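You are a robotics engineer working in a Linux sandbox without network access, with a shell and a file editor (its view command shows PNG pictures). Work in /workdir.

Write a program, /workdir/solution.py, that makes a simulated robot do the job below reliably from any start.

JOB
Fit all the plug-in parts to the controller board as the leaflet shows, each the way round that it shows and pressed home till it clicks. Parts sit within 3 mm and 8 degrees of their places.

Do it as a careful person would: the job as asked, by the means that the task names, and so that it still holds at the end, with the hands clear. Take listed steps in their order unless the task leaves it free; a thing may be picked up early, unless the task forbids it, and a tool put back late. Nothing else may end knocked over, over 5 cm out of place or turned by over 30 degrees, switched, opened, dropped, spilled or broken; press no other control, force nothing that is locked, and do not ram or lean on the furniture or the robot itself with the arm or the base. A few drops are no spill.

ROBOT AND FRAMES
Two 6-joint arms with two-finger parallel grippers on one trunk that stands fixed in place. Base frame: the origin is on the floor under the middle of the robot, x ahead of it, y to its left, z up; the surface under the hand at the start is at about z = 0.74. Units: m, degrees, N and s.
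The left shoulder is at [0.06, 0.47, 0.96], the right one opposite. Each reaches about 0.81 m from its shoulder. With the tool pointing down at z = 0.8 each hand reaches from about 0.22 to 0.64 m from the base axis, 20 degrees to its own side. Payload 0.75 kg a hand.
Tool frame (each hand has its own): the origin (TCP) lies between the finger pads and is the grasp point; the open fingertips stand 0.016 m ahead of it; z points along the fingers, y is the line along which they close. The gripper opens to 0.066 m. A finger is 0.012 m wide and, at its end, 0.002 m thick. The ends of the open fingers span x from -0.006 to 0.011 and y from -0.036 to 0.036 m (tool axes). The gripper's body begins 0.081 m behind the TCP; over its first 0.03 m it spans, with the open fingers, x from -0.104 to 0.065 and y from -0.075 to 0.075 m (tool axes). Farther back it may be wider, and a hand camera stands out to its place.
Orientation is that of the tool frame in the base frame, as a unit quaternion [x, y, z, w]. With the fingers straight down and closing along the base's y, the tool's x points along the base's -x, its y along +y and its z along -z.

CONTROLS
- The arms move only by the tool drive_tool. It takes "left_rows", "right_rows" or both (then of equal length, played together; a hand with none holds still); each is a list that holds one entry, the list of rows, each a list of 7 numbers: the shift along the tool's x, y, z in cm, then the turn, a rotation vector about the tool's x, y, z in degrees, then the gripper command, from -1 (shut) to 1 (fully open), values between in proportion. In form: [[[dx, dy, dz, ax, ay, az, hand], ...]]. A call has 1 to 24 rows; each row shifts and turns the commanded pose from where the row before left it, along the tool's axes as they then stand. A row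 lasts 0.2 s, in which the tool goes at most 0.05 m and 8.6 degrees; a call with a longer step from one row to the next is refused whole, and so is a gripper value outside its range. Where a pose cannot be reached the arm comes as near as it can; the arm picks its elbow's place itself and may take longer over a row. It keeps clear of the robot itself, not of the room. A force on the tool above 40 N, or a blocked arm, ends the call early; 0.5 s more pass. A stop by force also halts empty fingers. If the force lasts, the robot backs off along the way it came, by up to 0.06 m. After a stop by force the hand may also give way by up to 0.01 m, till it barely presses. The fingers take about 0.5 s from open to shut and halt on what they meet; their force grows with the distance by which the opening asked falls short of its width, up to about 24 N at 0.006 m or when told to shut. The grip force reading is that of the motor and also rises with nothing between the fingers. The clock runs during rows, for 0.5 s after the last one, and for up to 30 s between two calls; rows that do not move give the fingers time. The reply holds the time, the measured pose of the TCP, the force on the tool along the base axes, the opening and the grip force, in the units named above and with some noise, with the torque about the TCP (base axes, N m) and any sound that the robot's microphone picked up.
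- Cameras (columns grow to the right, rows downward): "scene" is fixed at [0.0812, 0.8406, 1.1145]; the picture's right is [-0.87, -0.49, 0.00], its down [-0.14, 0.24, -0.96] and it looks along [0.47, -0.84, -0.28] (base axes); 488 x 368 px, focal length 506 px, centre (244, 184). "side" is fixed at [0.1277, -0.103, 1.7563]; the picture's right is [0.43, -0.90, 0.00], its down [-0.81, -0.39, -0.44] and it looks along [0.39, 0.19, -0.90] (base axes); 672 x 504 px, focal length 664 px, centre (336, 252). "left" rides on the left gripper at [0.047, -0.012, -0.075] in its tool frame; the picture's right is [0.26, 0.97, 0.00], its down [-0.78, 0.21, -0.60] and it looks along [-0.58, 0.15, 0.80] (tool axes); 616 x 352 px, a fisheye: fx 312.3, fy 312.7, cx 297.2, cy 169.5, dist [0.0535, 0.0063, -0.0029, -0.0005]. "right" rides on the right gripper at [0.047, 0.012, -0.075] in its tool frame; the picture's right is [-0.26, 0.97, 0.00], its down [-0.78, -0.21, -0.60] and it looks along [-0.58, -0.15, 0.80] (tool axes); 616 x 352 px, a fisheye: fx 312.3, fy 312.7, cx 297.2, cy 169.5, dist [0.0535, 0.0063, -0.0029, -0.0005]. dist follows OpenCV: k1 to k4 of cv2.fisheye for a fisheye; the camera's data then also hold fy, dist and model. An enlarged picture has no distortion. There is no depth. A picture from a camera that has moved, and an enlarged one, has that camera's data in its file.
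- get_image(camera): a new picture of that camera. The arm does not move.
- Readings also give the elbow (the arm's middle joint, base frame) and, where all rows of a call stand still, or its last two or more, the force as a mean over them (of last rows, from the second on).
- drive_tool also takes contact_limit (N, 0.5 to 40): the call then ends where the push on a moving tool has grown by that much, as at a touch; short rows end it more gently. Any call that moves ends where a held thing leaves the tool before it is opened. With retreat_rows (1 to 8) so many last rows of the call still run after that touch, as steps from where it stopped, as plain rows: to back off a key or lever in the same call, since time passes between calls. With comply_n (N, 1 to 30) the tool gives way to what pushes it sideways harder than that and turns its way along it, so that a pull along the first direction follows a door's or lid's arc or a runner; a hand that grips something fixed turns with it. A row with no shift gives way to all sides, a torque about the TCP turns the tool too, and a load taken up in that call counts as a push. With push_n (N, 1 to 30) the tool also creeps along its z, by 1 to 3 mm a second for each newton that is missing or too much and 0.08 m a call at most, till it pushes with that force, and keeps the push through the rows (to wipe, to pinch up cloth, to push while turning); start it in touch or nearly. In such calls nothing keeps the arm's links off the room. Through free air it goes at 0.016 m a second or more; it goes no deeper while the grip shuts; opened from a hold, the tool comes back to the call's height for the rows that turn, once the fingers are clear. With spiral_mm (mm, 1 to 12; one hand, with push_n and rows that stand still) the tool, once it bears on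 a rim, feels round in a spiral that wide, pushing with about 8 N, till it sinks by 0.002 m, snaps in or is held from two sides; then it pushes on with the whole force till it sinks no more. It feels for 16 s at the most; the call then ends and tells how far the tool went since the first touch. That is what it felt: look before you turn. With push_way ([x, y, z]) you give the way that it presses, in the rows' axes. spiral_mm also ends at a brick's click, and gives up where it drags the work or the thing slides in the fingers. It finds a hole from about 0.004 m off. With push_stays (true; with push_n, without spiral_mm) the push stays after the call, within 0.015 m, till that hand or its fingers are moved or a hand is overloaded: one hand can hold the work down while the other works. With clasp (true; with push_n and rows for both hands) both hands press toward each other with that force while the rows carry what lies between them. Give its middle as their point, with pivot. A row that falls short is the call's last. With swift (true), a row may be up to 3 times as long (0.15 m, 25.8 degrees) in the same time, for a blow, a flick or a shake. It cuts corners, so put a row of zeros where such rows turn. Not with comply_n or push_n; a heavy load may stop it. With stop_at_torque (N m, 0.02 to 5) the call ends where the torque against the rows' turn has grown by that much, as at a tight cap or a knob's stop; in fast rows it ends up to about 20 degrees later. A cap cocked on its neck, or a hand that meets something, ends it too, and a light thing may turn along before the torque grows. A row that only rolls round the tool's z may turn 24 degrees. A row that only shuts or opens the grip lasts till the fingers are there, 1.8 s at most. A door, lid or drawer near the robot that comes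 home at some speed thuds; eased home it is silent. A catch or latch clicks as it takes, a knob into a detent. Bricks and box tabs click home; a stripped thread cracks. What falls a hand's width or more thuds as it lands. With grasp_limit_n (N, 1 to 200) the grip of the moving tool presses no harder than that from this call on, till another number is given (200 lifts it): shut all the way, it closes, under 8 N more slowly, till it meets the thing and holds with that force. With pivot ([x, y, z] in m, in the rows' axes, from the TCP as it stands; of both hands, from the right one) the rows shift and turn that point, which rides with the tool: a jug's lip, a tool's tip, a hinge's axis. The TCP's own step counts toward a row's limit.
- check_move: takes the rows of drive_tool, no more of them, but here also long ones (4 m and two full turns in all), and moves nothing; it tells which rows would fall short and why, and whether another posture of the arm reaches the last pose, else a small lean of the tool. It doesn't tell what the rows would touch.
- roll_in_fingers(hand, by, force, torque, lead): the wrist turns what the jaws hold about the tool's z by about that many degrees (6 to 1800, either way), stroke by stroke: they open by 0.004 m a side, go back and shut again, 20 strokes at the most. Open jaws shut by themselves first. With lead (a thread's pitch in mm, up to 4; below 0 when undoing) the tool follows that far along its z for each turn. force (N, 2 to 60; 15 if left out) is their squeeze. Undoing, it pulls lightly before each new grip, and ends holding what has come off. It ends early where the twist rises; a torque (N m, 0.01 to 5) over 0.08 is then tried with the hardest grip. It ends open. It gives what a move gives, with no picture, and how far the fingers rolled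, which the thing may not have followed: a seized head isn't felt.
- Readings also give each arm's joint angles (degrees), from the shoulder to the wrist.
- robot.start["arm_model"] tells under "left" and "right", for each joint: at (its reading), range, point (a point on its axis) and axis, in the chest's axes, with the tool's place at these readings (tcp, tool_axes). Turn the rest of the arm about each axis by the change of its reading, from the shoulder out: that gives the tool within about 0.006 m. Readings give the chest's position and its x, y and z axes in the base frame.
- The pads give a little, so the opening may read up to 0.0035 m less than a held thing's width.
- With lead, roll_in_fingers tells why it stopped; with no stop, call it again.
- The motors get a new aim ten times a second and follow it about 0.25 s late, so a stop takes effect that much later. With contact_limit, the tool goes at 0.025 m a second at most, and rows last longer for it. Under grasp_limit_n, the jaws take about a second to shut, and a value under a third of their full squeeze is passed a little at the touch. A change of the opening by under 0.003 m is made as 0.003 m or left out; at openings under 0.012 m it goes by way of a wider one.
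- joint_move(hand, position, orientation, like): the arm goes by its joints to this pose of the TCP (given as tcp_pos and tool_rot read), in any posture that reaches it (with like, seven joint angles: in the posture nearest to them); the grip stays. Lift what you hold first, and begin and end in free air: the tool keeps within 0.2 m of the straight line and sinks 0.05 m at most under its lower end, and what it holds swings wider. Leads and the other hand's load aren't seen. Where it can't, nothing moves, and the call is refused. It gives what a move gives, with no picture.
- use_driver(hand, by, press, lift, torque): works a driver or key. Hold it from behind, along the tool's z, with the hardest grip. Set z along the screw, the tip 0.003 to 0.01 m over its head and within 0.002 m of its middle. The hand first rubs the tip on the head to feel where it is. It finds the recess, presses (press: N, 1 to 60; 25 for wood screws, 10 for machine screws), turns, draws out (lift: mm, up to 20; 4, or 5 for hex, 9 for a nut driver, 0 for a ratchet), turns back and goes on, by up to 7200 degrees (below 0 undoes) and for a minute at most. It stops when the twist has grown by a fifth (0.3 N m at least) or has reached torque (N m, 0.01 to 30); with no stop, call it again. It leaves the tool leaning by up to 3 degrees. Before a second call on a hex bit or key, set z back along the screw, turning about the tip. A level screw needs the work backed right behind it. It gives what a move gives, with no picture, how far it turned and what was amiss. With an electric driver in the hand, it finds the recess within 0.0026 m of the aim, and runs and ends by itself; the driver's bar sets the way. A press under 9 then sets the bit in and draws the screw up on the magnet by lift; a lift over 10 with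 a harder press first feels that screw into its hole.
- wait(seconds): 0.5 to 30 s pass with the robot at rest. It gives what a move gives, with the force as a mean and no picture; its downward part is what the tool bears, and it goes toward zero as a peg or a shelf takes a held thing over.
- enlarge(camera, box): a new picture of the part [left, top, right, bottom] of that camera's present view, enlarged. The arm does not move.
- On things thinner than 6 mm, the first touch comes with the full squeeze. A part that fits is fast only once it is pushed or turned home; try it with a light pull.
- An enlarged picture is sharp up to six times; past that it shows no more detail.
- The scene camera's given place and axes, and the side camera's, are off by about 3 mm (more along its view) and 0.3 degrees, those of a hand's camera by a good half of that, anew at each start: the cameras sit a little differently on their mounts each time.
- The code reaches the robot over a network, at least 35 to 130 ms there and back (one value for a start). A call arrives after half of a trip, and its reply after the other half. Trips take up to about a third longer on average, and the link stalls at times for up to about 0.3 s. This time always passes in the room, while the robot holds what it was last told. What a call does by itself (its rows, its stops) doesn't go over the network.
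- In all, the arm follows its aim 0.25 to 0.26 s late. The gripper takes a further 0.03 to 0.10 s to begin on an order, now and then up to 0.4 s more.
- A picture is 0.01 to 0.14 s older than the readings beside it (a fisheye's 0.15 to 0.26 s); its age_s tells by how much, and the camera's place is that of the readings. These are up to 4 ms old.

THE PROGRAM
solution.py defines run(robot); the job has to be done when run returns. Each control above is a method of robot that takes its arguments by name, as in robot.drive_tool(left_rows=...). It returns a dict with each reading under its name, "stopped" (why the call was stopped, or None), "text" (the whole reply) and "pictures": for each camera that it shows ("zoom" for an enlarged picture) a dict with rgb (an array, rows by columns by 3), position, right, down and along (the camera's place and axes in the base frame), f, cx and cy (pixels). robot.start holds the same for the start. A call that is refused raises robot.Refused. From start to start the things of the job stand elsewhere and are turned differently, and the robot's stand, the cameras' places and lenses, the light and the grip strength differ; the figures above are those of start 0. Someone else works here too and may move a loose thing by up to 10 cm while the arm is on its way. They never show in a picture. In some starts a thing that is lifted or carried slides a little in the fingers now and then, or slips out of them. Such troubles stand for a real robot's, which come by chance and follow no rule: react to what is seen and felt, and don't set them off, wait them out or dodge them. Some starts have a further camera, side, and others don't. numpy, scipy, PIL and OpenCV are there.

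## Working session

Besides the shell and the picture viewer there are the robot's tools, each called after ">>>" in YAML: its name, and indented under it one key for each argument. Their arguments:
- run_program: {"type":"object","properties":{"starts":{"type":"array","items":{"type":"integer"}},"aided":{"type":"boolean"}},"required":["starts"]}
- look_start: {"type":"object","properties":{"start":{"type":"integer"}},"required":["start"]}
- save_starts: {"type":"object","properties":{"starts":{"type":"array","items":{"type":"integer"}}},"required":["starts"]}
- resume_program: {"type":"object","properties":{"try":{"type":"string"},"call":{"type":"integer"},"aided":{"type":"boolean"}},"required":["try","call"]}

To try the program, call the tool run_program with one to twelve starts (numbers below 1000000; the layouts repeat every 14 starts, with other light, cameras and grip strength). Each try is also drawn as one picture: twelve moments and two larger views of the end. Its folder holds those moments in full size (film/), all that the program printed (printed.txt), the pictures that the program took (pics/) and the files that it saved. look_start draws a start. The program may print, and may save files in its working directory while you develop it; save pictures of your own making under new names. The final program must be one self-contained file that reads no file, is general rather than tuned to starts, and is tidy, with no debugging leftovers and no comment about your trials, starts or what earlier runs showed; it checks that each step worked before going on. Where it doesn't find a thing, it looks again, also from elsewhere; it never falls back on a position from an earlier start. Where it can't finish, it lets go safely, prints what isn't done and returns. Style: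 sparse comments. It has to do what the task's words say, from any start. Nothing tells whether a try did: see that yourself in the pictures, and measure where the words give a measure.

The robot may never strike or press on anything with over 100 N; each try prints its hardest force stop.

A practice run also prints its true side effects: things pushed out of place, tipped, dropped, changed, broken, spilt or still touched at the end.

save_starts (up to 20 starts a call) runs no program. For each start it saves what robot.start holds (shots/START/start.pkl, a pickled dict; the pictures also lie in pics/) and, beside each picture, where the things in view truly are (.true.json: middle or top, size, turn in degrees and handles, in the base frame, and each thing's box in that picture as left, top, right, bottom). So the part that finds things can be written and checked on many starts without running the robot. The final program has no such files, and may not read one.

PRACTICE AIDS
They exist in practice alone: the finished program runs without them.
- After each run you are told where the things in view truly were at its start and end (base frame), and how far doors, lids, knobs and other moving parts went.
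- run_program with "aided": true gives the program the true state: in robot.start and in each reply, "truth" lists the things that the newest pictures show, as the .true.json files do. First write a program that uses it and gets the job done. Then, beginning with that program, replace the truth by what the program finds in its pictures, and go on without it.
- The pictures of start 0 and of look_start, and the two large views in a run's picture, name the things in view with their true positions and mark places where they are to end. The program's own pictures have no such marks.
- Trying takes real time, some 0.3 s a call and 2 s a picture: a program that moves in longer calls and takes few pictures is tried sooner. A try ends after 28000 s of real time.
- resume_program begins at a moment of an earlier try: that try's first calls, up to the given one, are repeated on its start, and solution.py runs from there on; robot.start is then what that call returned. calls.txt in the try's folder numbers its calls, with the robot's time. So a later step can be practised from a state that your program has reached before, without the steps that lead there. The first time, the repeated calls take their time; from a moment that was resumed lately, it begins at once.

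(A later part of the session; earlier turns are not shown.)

```bash
cd /workdir && cat src/models.py src/search.py src/hand.py
```

```text
# ---------------------------------------------------------------- the parts and the board (mm)

def pin_rows(n, length):
    solids = []
    for x in (9.5, -9.5):
        solids.append(box(x, 0, 6, 3.35, length, 9.5, 'black', 0.2, 0.7))
        solids += [box(x, (k - (n - 1) / 2) * 2.54, 0, 0.8, 0.8, 6, 'gold', 0, 0.25) for k in range(n)]
    return solids


def crosswise(solids):
    return [((a[1], a[0], a[2]), (b[1], b[0], b[2]), *rest) for a, b, *rest in solids]


def driver_solids(paint):
    return [box(0, 0, 9.5, 23, 30, 11.1, paint, 0.25), box(0, -2.05, 11.1, 8.9, 13.9, 13.6, 'black', 0.25),
            disc(0, 11.05, 11.1, 5.3, 14.6, 'white', 0.25)] + pin_rows(11, 27.8)


DRIVER_PAINTS = ('red', 'purple', 'blue', 'yellow')
SOLIDS = {paint + ' driver': driver_solids(paint) for paint in DRIVER_PAINTS}
SOLIDS.update({
    'heat sink': [box(0, 0, 1.8, 14, 14, 4.8, 'metal', 0.15)] + [box(x, 0, 0, 2, 14, 1.8, 'metal', 0.15) for x in (6, -6)] +
                 [box(k * 3.18, 0, 4.8, 1.28, 14, 16.7, 'metal', 0.15) for k in range(-2, 3)],
    'processor': [box(0, 0, 9.5, 51, 23, 11.1, 'teal', 0.25), box(2.95, 0, 11.1, 9.85, 9.8, 12.3, 'black', 0.25),
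                  box(-22.55, 0, 11.1, 7.4, 7.8, 14.5, 'metal', 0.4), box(16, 0, 11.1, 4.1, 4.1, 13.1, 'white', 0.25)] +
                 crosswise(pin_rows(19, 48.4)),
    'regulator': [box(0, 0, 9.5, 23, 25, 11.1, 'white', 0.25), box(0, -3.7, 11.1, 10.6, 11, 17.4, 'black', 1.2),
                  disc(0, 7.65, 11.1, 6.6, 18.5, 'metal', 0.5)] + pin_rows(9, 22.7),
    'relay': [box(0, 0, 7, 22, 16, 29, 'orange', 0.9)] + [box(x, 0, 0, 0.8, 9.4, 7, 'metal', 0.1, 0.6) for x in (7.5, -7.5)],
    'plug': [box(0, 0, 7, 22, 12, 21, 'green', 0.8), box(0, 0, 0, 19.6, 7.5, 7.8, 'green', 0.8)] +
            [box((k - 1.5) * 5.08, -6.02, 11.1, 3, 0.04, 15.1, 'black') for k in range(4)] +
            [disc((k - 1.5) * 5.08, 0, 21, 3.4, 21.04, 'metal') for k in range(4)],
    'knob': [disc(0, 0, 0, 18, 15.8, 'black', 0.5), disc(0, 0, -0.04, 6.4, 0, 'hole', 0, 2)],
    'stand': [box(0, 0, 0, 30, 16, 9, 'pink', 0.3), box(0, 0, 9, 16, 2.1, 9.04, 'black')],
})
SOLIDS.update({paint + ' fuse': [box(0, 0, 7, 19, 5, 19.2, paint, 0.7)] +
               [box(x, 0, 0, 5.6, 0.7, 7, 'metal', 0.1, 0.6) for x in (4.6, -4.6)] for paint in ('red', 'blue')})
PCB = 21.6


def board_solids():
    def patch(x, y, sx, sy, paint, layer=1):
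        return [box(x, y, PCB, sx, sy, PCB + 0.02 * layer, paint)]

    def socket(x, y, sx, sy, top, slot, paint='black', inside='black', weight=2):
        return [box(x, y, PCB, sx, sy, top, paint, 0.2), box(x, y, top, *slot, top + 0.04, inside, 0, weight)]

    solids = [box(0, 0, 0, 230, 155, 11.2, 'slate', 0.8, 0.3), box(0, 0, PCB - 1.6, 210, 135, PCB, 'pcb', 0.2)]
    for k, paint in enumerate(DRIVER_PAINTS):
        x = -80 + 40 * k
        solids += patch(x, 6, 29.2, 35.3, paint) + [disc(x, 17.26, PCB, 6.2, PCB + 0.04, 'white')]
        solids += socket(x, 53, 23.2, 11.3, 31.5, (20, 7.9), 'green', 'pcb', 1)
        for s in (9.5, -9.5):
            solids += socket(x + s, 6, 4.16, 29.5, 30.05, (1.4, 26.7))
    solids += patch(-66, -43, 58.1, 29.1, 'teal') + patch(-98.5, -43, 6.2, 9.3, 'white')
    solids += patch(-2, -43, 29.3, 30.4, 'white') + patch(-2, -47, 11, 11, 'black', 2) + [disc(-2, -35.5, PCB, 6.5, PCB + 0.04, 'grey')]
    for s in (1, -1):
        solids += socket(-66, -43 + s * 9.5, 49.85, 4.16, 30.05, (46.9, 1.4))
        solids += socket(-2 + s * 9.5, -43, 4.16, 24.4, 30.05, (1.4, 21.7))
        solids += socket(84 + s * 7.5, -43, 9.4, 17.4, 32.5, (1.6, 9.5))
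    for y, paint in ((50, 'red'), (10, 'blue')):
        solids += patch(84, y, 30.2, 16.3, paint) + socket(84, y, 21, 7.4, 31.5, (14.7, 1.4))
    return solids + [box(42, -43, PCB, 13.9, 13.9, 28.6, 'metal', 0.4), disc(42, -43, 28.6, 6, 40.6, 'metal', 0.6)]


SHAPES = {kind: Shape(solids) for kind, solids in SOLIDS.items()}
BOARD = Shape(board_solids())
BOARD_ROOM = Solid([box(0, 0, 0, 236, 161, 13, 'slate'), box(0, 0, 0, 214, 139, 24, 'pcb'), box(0, 0, 0, 200, 126, 55, 'pcb')])
MAT_TOP, TABLE = 0.752, 0.74


class Place:
    """Where a part goes: its pose on the board (mm), how deep it goes in, and the point to press it home by."""

    def __init__(self, kind, x, y, z, depth, top, turns=(0,), under=None):
        self.kind, self.depth, self.top, self.under = kind, depth / 1000, np.array(top) / 1000, under
        self.seat, self.turns = frame(None, np.array([x, y, z]) / 1000), frame(rz(np.array(turns) * RAD))
        self.filled = self.done = False
        self.failures, self.refusals, self.regrips, self.trouble = 0, 0, 0, 'not begun'


def leaflet_steps():
    either = (0, 180)
    drivers = [Place(paint + ' driver', -80 + 40 * k, 6, 24.05, 6, (0, -0.5, 13.6)) for k, paint in enumerate(DRIVER_PAINTS)]
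    return [drivers,
            [Place('heat sink', -80 + 40 * k, 3.95, 35.85, 1.8, (0, 0, 16.7), either, drivers[k]) for k in range(4)],
            [Place('processor', -66, -43, 24.05, 6, (1.5, 0, 12.3))],
            [Place('regulator', -2, -43, 24.05, 6, (0, -2, 17.4))],
            [Place(paint + ' fuse', 84, y, 24.5, 7, (0, 0, 19.2), either) for paint, y in (('red', 50), ('blue', 10))],
            [Place('relay', 84, -43, 25.5, 7, (0, 0, 29), either)],
            [Place('plug', -80 + 40 * k, 53, 24.5, 7, (0, 0, 21)) for k in range(4)],
            [Place('knob', 42, -43, 30.6, 10, (0, 0, 15.8), range(0, 360, 20))]]


# ---------------------------------------------------------------- finding a part's pose from scratch

def facing(d):
    """Camera axes that look along d."""
    right = unit(np.cross(d, Z if abs(d[2]) < 0.9 else X))
    return np.stack([right, np.cross(d, right), d], 1)


def paint_odds(tints, paint):
    ground = np.max([likeness(tints, PAINT_NAMES.index(n)) for n in ('mat', 'table', 'wood')], 0)
    like = likeness(tints, paint)
    return like / (like + 0.7 * ground + 0.1)


def body_points(shape, eye, pitch):
    """Seen surface points with their paints, and points of a ring around the silhouette."""
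    R = facing(unit(shape.middle - eye))
    n = int((np.linalg.norm(shape.size) * 0.55 + 0.003) / pitch)
    grid = np.stack(np.meshgrid(np.arange(-n, n + 1), np.arange(-n, n + 1)), -1) * pitch
    pts = (shape.middle + grid @ R[:, :2].T).reshape(-1, 3)
    depth = shape.hits(eye, pts - eye)
    first, hit = depth.argmin(1), np.isfinite(depth.min(1))
    mask = hit.reshape(grid.shape[:2]).astype(np.uint8)
    away = cv2.distanceTransform(1 - mask, cv2.DIST_L2, 3).ravel() * pitch
    ring = (away > 0.0013) & (away < 0.0013 + 1.3 * pitch)
    return eye + (pts[hit] - eye) * depth.min(1)[hit, None], shape.paint[first[hit]], pts[ring]


class Finder:
    """Outlines of a shape from all sides, to be tried against a picture."""
    SIDES, TURNS, SCALE, SIZE, RANGE = 260, 30, 1500, 144, 0.13

    def __init__(self, shape):
        self.shape = shape
        self.paints = sorted(set(shape.paint))
        self.main = shape.paint[0]
        rng = np.random.default_rng(0)
        index, axes = [], []
        for i in range(self.SIDES):
            h = 1 - (2 * i + 1) / self.SIDES
            R = facing(np.array([np.sqrt(1 - h * h) * np.cos(i * 2.39996), np.sqrt(1 - h * h) * np.sin(i * 2.39996), h]))
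            eye = shape.middle - self.RANGE * R[:, 2]

            def flat(p):
                c = (p - eye) @ R
                return (c[:, 0] + 1j * c[:, 1]) / c[:, 2] * self.RANGE * self.SCALE

            o = shape.outline(eye, 0.0012)
            pick = self.choose(o['weight'], 72)
            edge = flat(o['pts'][pick])
            run = flat(o['pts'][pick] + 1e-4 * units(shape.e1 - shape.e0)[o['e'][pick]]) - edge
            body, paint, ring = body_points(shape, eye, 0.0013)
            pick = rng.permutation(len(body))[np.arange(44) % len(body)]
            ring = ring[self.choose(np.ones(len(ring)), 24)]
            spots = np.concatenate([edge, flat(body[pick]), flat(ring)])
            for k in range(self.TURNS):
                a = 2 * np.pi * k / self.TURNS
                layer = np.concatenate([np.round((np.angle(run) + a + np.pi / 2) / np.pi * 8) % 8,
                                        8 + np.searchsorted(self.paints, paint[pick]), np.full(24, 8 + len(self.paints))])
                z = spots * np.exp(1j * a) + (1 + 1j) * self.SIZE / 2
                index.append(((layer * self.SIZE + np.round(z.imag)) * self.SIZE + np.round(z.real)).astype(np.int32))
                axes.append(rz(a) @ R.T)
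        self.index, self.axes = np.array(index), np.array(axes, np.float32)

    @staticmethod
    def choose(weights, n):
        total = np.cumsum(weights)
        return np.searchsorted(total, (np.arange(n) + 0.5) / n * total[-1])

    def guesses(self, view, point):
        """Scores and poses of all orientations, for a part whose middle lies near the point."""
        eye = view.pose[:3, 3]
        R = facing(unit(point - eye))
        grid = (np.stack(np.meshgrid(np.arange(self.SIZE), np.arange(self.SIZE)), -1) - self.SIZE / 2) / self.SCALE
        uv = view.project(point + grid @ R[:, :2].T)
        level = int(np.clip(np.log2(view.f / np.linalg.norm(point - eye) / self.SCALE), 0, 3))
        rgb = view.sample(uv, level)
        seen = view.inside(uv)
        gx, gy = cv2.Sobel(rgb, -1, 1, 0) / 4, cv2.Sobel(rgb, -1, 0, 1) / 4
        xx, xy, yy = dot(gx, gx), dot(gx, gy), dot(gy, gy)
        jump = (xx + yy) / (rgb.mean(2) + 50) ** 2
        jump, angle = seen * jump / (jump + 0.15 ** 2), 0.5 * np.arctan2(2 * xy, xx - yy)
        layers = [cv2.GaussianBlur(cv2.dilate((jump * np.cos(angle - k * np.pi / 8) ** 8).astype(np.float32),
                                              np.ones((3, 3))), (0, 0), 0.8) for k in range(8)]
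        tints = tint(rgb)
        layers += [np.where(seen, paint_odds(tints, p), 0.4) for p in self.paints]
        layers.append(1 - layers[8 + self.paints.index(self.main)])
        flat = (np.clip(layers, 0, 1) * 255).astype(np.uint8).ravel()
        moves = np.array([(x, y) for x in range(-10, 11, 2) for y in range(-10, 11, 2) if x * x + y * y <= 100])
        table = np.stack([np.roll(flat, -(y * self.SIZE + x)) for x, y in moves], 1)
        score = np.concatenate([table[self.index[k:k + 500]].sum(1, dtype=np.uint16) for k in range(0, len(self.index), 500)])
        middles = point + moves[score.argmax(1)] / self.SCALE @ R[:, :2].T
        return score.max(1) / 255 / self.index.shape[1], R.astype(np.float32) @ self.axes, middles


finder_of = lru_cache(2)(lambda kind: Finder(SHAPES[kind]))


def colour_match(view, shape, T, others):
    """How well the paints of the shape at T agree with the picture, inside and around it."""
    body, paint, ring = body_points(shape, apply(inv(T), view.pose[:3, 3]), 0.0009)
    body, ring = apply(T, body), apply(T, ring)
    uv, around = view.project(body), view.project(ring)
    ok, free = view.inside(uv) & in_sight(view, body, others), view.inside(around) & in_sight(view, ring, others)
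    if ok.sum() < 10 or free.sum() < 5:
        return 0.0
    inner = paint_odds(tint(view.sample(uv[ok][None], 1)[0]), paint[ok]).mean()
    leak = paint_odds(tint(view.sample(around[free][None], 1)[0]), shape.paint[0]).mean()
    return inner - 0.6 * leak


class Sighting:
    """A part's pose as one picture shows it, and how well it fits."""

    def __init__(self, view, kind, T, spread, others=(), levels=(3, 2, 2, 1, 1), count=160):
        self.view, self.kind, self.others = view, kind, others
        self.pose, self.edges, _ = fit_pose(view, SHAPES[kind], T, spread, levels, others, count)
        self.score = self.edges + 0.5 * colour_match(view, SHAPES[kind], self.pose, others)

    @property
    def middle(self):
        return apply(self.pose, SHAPES[self.kind].middle)

    def refined(self):
        return Sighting(self.view, self.kind, self.pose, loose(0.002, 4), self.others, (1, 0, 0), 400)

    def or_turned(self):
        """This sighting, or the part another way round if that fits clearly better."""
        shape = SHAPES[self.kind]
        turns = [R for R in Rotation.create_group('O').as_matrix() if np.abs(np.log(np.abs(R) @ shape.size / shape.size)).max() < 0.29]
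        tried = [Sighting(self.view, self.kind, self.pose @ frame(R, shape.centre - R @ shape.centre), loose(0.002, 6), self.others, (2, 2, 1))
                 for R in turns if np.trace(R) < 2.9]
        rival = max(tried, key=lambda s: s.score).refined()
        return rival if rival.score > self.score + 0.05 else self


def locate(view, kind, points, others=()):
    """The best pose of any for a part that lies near one of the points."""
    shape, tried = SHAPES[kind], []
    for point in points:
        score, axes, middles = finder_of(kind).guesses(view, point)
        used = []
        for i in np.argsort(-score)[:400]:
            if len(used) < 8 and all(np.trace(axes[i].T @ R) < 1 + 2 * np.cos(22 * RAD) for R in used):
                used.append(rot(rotvec(axes[i].astype(float))))
                tried.append(Sighting(view, kind, frame(used[-1], middles[i] - used[-1] @ shape.middle), loose(0.006, 15), others, (2, 2, 1, 1)))
    return max((s.refined() for s in sorted(tried, key=lambda s: -s.score)[:3]), key=lambda s: s.score).or_turned()


# ---------------------------------------------------------------- the hand's shape

TIP = np.array([0.0035, 0, 0.0162])
# sections of a finger (mm): z, x from, x to, inner face, outer face
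FINGER = np.array([(-78, -24, 24, 8, 27), (-52, -27, 30.5, 5, 27), (-38, -21, 29, 4.5, 24), (-25, -16, 20, 3.7, 18.5),
                   (16.2, -1.3, 8.3, 0, 1.2)]) / 1000
# boxes of the left hand (mm): rail, camera and its bracket, spare mount and its bracket, wrist
BODY = np.array([(-24, 30, -76, 76, -104, -78), (41, 65, -24, 0, -93, -71), (25, 45, -17, -7, -92, -82),
                 (-106, -58, -24, 24, -140, -96), (-60, -22, -15, 15, -138, -100), (-25, 25, -27, 27, -215, -100)]) / 1000


def section(z):
    return [np.interp(z, FINGER[:, 0], FINGER[:, k]) for k in range(1, 5)]


def body_boxes(side):
    boxes = BODY.reshape(-1, 3, 2) * np.array([1, side, 1])[:, None]
    return boxes.min(2), boxes.max(2)


def finger_points(width):
    pts = []
    for t in (0, 2, 4, 7, 10, 14, 19, 25, 32, 40, 47, 54, 61, 68, 80):
        z = TIP[2] - t / 1000
        x0, x1, y0, y1 = section(z)
        pts += [(x, y, z) for x in np.linspace(x0, x1, 4) for y in (y0, y1)] + [(x, (y0 + y1) / 2, z) for x in (x0, x1) if t > 9]
    pts = np.array(pts) + Y * width / 2
    return np.concatenate([pts, pts * [1, -1, 1]])


@cache
def body_points_of(side):
    pts = []
    for lo, hi in zip(*body_boxes(side)):
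        grid = np.stack(combinations(*(np.linspace(a, b, int((b - a) / 0.013) + 2) for a, b in zip(lo, hi))), 1)
        rim = np.isclose(grid, lo) | np.isclose(grid, hi)
        pts.append(grid[(rim.sum(1) > 1) | np.isclose(grid[:, 2], hi[2])])
    return np.concatenate(pts)


def hand_points(width, side):
    return np.concatenate([finger_points(width), body_points_of(side)])


def room_at_fingers(pts, width, travel=0.0):
    """Distance of the nearest of the points (tool axes) from the fingers, which may open by so much more."""
    x, y, z = pts[..., 0], np.abs(pts[..., 1]) - width / 2, pts[..., 2]
    x0, x1, y0, y1 = section(z)
    return np.max([x0 - x, x - x1, y0 - y, y - y1 - travel / 2, z - TIP[2], FINGER[0, 0] - z], 0).min(-1)


def room_at_body(pts, side):
    return np.min([np.maximum(lo - pts, pts - hi).max(-1) for lo, hi in zip(*body_boxes(side))], 0).min(-1)


def finger_shape(width):
    """The fingers as steps of boxes, to tell what they hide."""
    solids = []
    for z0, z1 in pairwise(TIP[2] + 0.0005 - np.array([68, 54, 42, 33, 26, 20, 15, 11, 7, 3.5, 0]) / 1000):
        x0, x1, _, y1 = np.array(section(z0)) * 1000
        y0 = section(z1)[2] * 1000 - 0.2
        solids += [box((x0 + x1) / 2, s * (width * 500 + (y0 + y1) / 2), z0 * 1000, x1 - x0 + 1, y1 - y0, z1 * 1000, 'black', 0, 0)
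                   for s in (1, -1)]
    return Solid(solids)


def finger_mask(view, tool, width):
    """Zero where the fingers stand in the picture."""
    mask = np.ones(view.rgb.shape[:2], np.uint8)
    for side in (1, -1):
        rings = [[(x, side * (width / 2 + y), z) for x in (x0, x1) for y in (y0, y1)] for z, x0, x1, y0, y1 in FINGER[1:]]
        for a, b in pairwise(view.project(apply(tool, rings))):
            cv2.fillConvexPoly(mask, cv2.convexHull(np.clip(np.concatenate([a, b]), -3e4, 3e4).astype(np.int32)), 0)
    return cv2.erode(mask, np.ones((21, 21), np.uint8))
```

```bash
cd /workdir && cat src/arm.py
```

```text
# ---------------------------------------------------------------- the arms

def camera_pose(pic):
    u, _, v = np.linalg.svd(np.stack([pic['right'], pic['down'], pic['along']], 1))
    return frame(u @ v, pic['position'])


def twist(x, about):
    turn = rot(x[3:])
    return frame(turn, about + x[:3] - turn @ about)


def lever(r):
    """Maps a twist about a point to the twist about the point r away from it."""
    A = np.eye(6)
    A[:3, 3:] = np.cross(np.eye(3), r).T
    return A


class Setback(Exception):
    """A step did not work out."""


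def pointing(azimuth, tilt, roll=0.0):
    """Tool axes that point down, tilted toward the azimuth, with the camera on the low side."""
    return rz(azimuth) @ ry(np.pi - tilt) @ rz(roll)


class Arm:
    """One arm. Joint vectors are true angles; what the motors read lies off by the offset."""
    STIFFNESS = np.array([360, 270, 230, 110, 300, 20.0])

    def __init__(self, robot, name):
        self.robot, self.name = robot, name
        self.chain, self.motors = (Chain(robot.start['arm_model'][name], np.array(robot.start['chest position'])) for _ in range(2))
        self.side, self.offset, self.skew = np.sign(self.chain.shoulder[1]), self.chain.offset, np.eye(4)
        self.grip, self.sounds, self.load = 1.0, [], np.zeros((0, 3))
        self.lag = np.array([[0, 0, .28, 0], [0, .12, .25, .05], [0, .17, .18, .04], [0, .5, .15, 0], [0, .1, .2, 0], [0, 0, .25, 0]]) * RAD
        self.lag_doubt = np.array([np.diag([.1, s, .15, s / 2]) ** 2 for s in (0, .05, .08, .6, .6, .6)]) * RAD ** 2
        self.read(robot.start)
        self.aim = self.reading.copy()
        self.lens = robot.start['pictures'][name]
        self.mount = inv(self.told) @ camera_pose(self.lens)
        self.eye = self.mount[:3, 3]
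        self.home = self.chain.ik(frame(pointing(-0.5 * self.side, 0.0), [0.3, 0.36 * self.side, 0.97]))

    def read(self, reply):
        self.reply = reply
        self.sounds += [reply['heard']] if reply.get('heard') else []
        self.reading = np.array(self.value('joint angles'))[Chain.USED] * RAD
        self.told = blend(frame(Rotation.from_quat(self.value('tool_rot')).as_matrix()), self.motors.fk(self.reading), 0.6)
        self.note(self.value('tcp_pos'))

    def note(self, tcp):
        self.told[:3, 3] = tcp
        fine = self.motors.ik(self.told)
        if np.abs(fine - self.reading).max() < RAD:
            self.reading = fine

    def value(self, key):
        return self.reply[self.name + '_' + key]

    @property
    def q(self):
        return self.reading + self.offset

    @property
    def pose(self):
        return self.chain.fk(self.q)

    @property
    def width(self):
        return self.value('gripper_width')

    def lag_terms(self, q, way):
        load = self.chain.load(q)
        return np.stack([np.ones(6), load, -way, -way * np.abs(load)], 1)

    def aim_for(self, q, way):
        """Where the motors must aim for the joints to come to rest at q, having moved that way."""
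        return q - self.offset - dot(self.lag, self.lag_terms(q, way))

    def learn_lag(self, way):
        terms = self.lag_terms(self.q, way)
        for j in np.flatnonzero(np.abs(way) > 0.99):
            P, f = self.lag_doubt[j], terms[j]
            gain = P @ f / (f @ P @ f + (0.15 * RAD) ** 2)
            self.lag[j] += gain * np.clip(self.reading[j] - self.aim[j] - self.lag[j] @ f, -RAD, RAD)
            self.lag_doubt[j] = P - np.outer(gain, f @ P) + np.diag([(0.03 * RAD) ** 2, 0, 0, 0])

    def play(self, aims):
        """Send the motors through these aims, a row each. False if the robot stopped on the way."""
        aims = np.clip(aims, *self.motors.limits.T)
        rows, at = [], self.motors.fk(self.aim)
        for to in self.motors.fk(aims):
            d, a = gap(at, to)
            n = int(max(d / 0.048, a / (8.4 * RAD))) + 1
            for U in [blend(at, to, (i + 1) / n) for i in range(n)]:
                step = inv(at) @ U
                rows.append([*(step[:3, 3] * 100).tolist(), *(rotvec(step) / RAD).tolist(), self.grip])
                at = U
        self.aim = aims[-1]
        for k in range(0, len(rows), 24):
            self.read(self.robot.drive_tool(**{self.name + '_rows': [rows[k:k + 24]]}))
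            if self.reply['stopped']:
                self.aim = self.reading.copy()
                return False
        return True

    def jump(self, q):
        """A move by the joints, which also ties the commanded pose to a known one."""
        aim = self.aim_for(q, np.zeros(6))
        T = self.motors.fk(aim)
        self.read(self.robot.joint_move(hand=self.name, position=T[:3, 3].tolist(), like=np.insert(aim / RAD, 2, 0).tolist(),
                                        orientation=Rotation.from_matrix(T[:3, :3]).as_quat().tolist()))
        self.aim = self.reading.copy() if self.reply['stopped'] else aim

    def follow(self, path, rest=1):
        """Go through the postures, a row each, with the aims set ahead by the joints' friction."""
        way, last, run, aims = np.zeros(6), self.q, np.zeros(6), []
        for q in path:
            step = q - last
            moves = np.abs(step) > 0.04 * RAD
            run = np.where(moves, np.where(np.sign(step) == way, run + step, step), run)
            way, last = np.where(moves, np.sign(step), way), np.where(moves, q, last)
            aims.append(self.aim_for(q, way))
        if not self.play(aims + aims[-1:] * rest):
            raise Setback('the %s arm was stopped' % self.name)
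        if rest and np.abs(self.q - path[-1]).max() < 1.2 * RAD and self.aim[1] < self.motors.limits[1, 1]:
            self.learn_lag(way * (np.abs(run) > 1.2 * RAD))

    def sweep(self, a, b):
        """Postures between a and b, spaced to suit a row."""
        poses = self.chain.fk(np.linspace(a, b, 7))
        longest = 6 * np.max([gap(A, B) for A, B in pairwise(poses)], 0)
        n = int(max(longest[0] / 0.04, longest[1] / (7.5 * RAD), np.abs(b - a).max() / (12 * RAD))) + 1
        return list(np.linspace(a, b, n + 1)[1:])

    def straight(self, A, B, step):
        d, a = gap(A, B)
        n = int(max(d / step, a / (6 * RAD))) + 1
        return [self.chain.ik(blend(A, B, (i + 1) / n)) for i in range(n)]

    def line(self, T, step=0.01, rest=1):
        path = self.straight(self.pose, T, step)
        if np.abs(np.diff([self.q] + path, axis=0)).max() > 30 * RAD:
            raise Setback('no straight way for the %s arm' % self.name)
        self.follow(path, rest)

    def settle(self, T, within, tries=4):
        """Correct the tool's place until it is that near; gives what is left of the miss."""
        bias = np.zeros(3)
        for k in range(tries + 1):
            miss = apply(self.pose, TIP) - apply(T, TIP)
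            if np.linalg.norm(miss) < within or k == tries:
                return np.linalg.norm(miss)
            bias = np.clip(bias - 0.5 * miss * (k > 0), -0.003, 0.003)
            self.follow([self.chain.ik(shifted(T, bias))])

    def bear_down(self, T, force, point):
        """Aim so that the tool, held up at T, pushes straight down on the point."""
        q = self.chain.ik(T)
        J = self.chain.jacobian(q)
        torque = J.T @ np.concatenate([-force * Z, np.cross(point - T[:3, 3], -force * Z)])
        way = np.linalg.lstsq(J, -np.eye(6)[2], rcond=None)[0]
        aim = self.aim_for(q, np.clip(4 * way / np.abs(way).max(), -1, 1)) + torque / self.STIFFNESS
        return self.play([(self.aim + aim) / 2, aim, aim])

    def ease(self):
        """Take the push off."""
        self.play(np.linspace(self.aim, self.aim_for(self.q, np.zeros(6)), 5)[1:])

    def set_jaws(self, opening):
        self.grip = float(np.clip(opening / 0.033 - 1, -1, 1))

    def work_jaws(self, opening):
        self.set_jaws(opening)
        self.play([self.aim] * 3)

    def look(self, point, radius):
        """An enlarged picture from the hand's camera of what lies round the point."""
        c = apply(inv(self.pose @ self.skew @ self.mount), point)
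        aside, lens = np.hypot(c[0], c[1]) + 1e-9, self.lens
        angle = np.arctan2(aside, c[2])
        size = np.array(lens['rgb'].shape[1::-1])
        half = int(np.clip(lens['f'] * np.arctan(radius / np.linalg.norm(c)), 52, 150))
        centre = np.array([lens['cx'], lens['cy']]) + lens['f'] * angle * (1 + lens['dist'][0] * angle ** 2) * c[:2] / aside
        centre = np.clip(centre, half, size - half).astype(int)
        pic = self.robot.enlarge(camera=self.name, box=[*(centre - half).tolist(), *(centre + half).tolist()])['pictures']['zoom']
        self.note(pic['position'] - self.told[:3, :3] @ self.eye)
        mount = inv(self.motors.fk(self.reading)) @ camera_pose(pic)
        view = View(pic['rgb'], pic['f'], pic['cx'] - 0.5, pic['cy'] - 0.5, self.pose @ self.skew @ mount)
        view.arm, view.reading, view.mount = self, self.reading, mount
        return view


class Calibration:
    """Works out the joints' offsets, the cameras' seats and the robot's stand from sightings of the board."""
    ARM = np.concatenate([np.array([1.2, .6, .6, 3, 1.5, 2.5]) * RAD, [.0018] * 3, [.2 * RAD] * 3])
    STAND = np.array([.015, .015, .003, .4 * RAD, .4 * RAD, 4 * RAD])
    NOISE = np.diag([2e-4] * 3 + [.06 * RAD] * 3) ** 2

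    def __init__(self, arms, board):
        self.arms, self.board = arms, board
        self.x, self.sightings = np.zeros(30), []
        self.stiff = np.diag(np.concatenate([self.STAND, self.ARM, self.ARM]) ** -2.0)
        self.doubt = np.linalg.inv(self.stiff)

    def terms(self, arm, reading):
        """The tool's pose, and how the unknowns shift the seen board against the true one."""
        k = 6 + 12 * self.arms.index(arm)
        tool, middle = arm.chain.fk(reading + arm.offset), apply(self.board, BOARD.middle)
        J = np.zeros((6, 30))
        J[:, :6] = np.eye(6)
        J[:, k:k + 6] = lever(middle - tool[:3, 3]) @ arm.chain.jacobian(reading + arm.offset)
        J[:, k + 6:k + 12] = lever(middle - apply(tool, arm.eye)) @ np.kron(np.eye(2), tool[:3, :3])
        A = lever(middle - tool[:3, 3])
        return tool, J, A @ self.NOISE @ A.T

    def spread(self, view):
        _, J, noise = self.terms(view.arm, view.reading)
        return np.linalg.cholesky(J @ self.doubt @ J.T + 4 * noise)

    def add(self, view, T, covariance):
        self.sightings.append((view.arm, view.reading, view.mount @ inv(view.pose) @ T, covariance))
        for _ in range(3 if len(self.sightings) < 12 else 1):
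            H, g = self.stiff.copy(), -self.stiff @ self.x
            for arm, reading, seen, cov in self.sightings[:16] + self.sightings[16:][-40:]:
                tool, J, noise = self.terms(arm, reading)
                U = tool @ arm.skew @ seen
                miss = np.concatenate([apply(U, BOARD.middle) - apply(self.board, BOARD.middle), rotvec(U @ inv(self.board))])
                W = np.linalg.inv(cov + noise)
                if seen is not self.sightings[-1][2]:
                    W = W / max(1, np.sqrt(miss @ W @ miss) / 4)
                H += J.T @ W @ J
                g -= J.T @ W @ miss
            self.doubt = np.linalg.inv(H)
            self.x += self.doubt @ g
            for arm, x in zip(self.arms, self.x[6:].reshape(2, 12)):
                arm.offset[:], arm.skew = x[:6], twist(x[6:], arm.eye)
                arm.chain.stand = twist(self.x[:6], apply(self.board, BOARD.middle))
        view.pose = view.arm.chain.fk(view.reading + view.arm.offset) @ view.arm.skew @ view.mount
        return view.pose @ inv(view.mount) @ self.sightings[-1][2]
```

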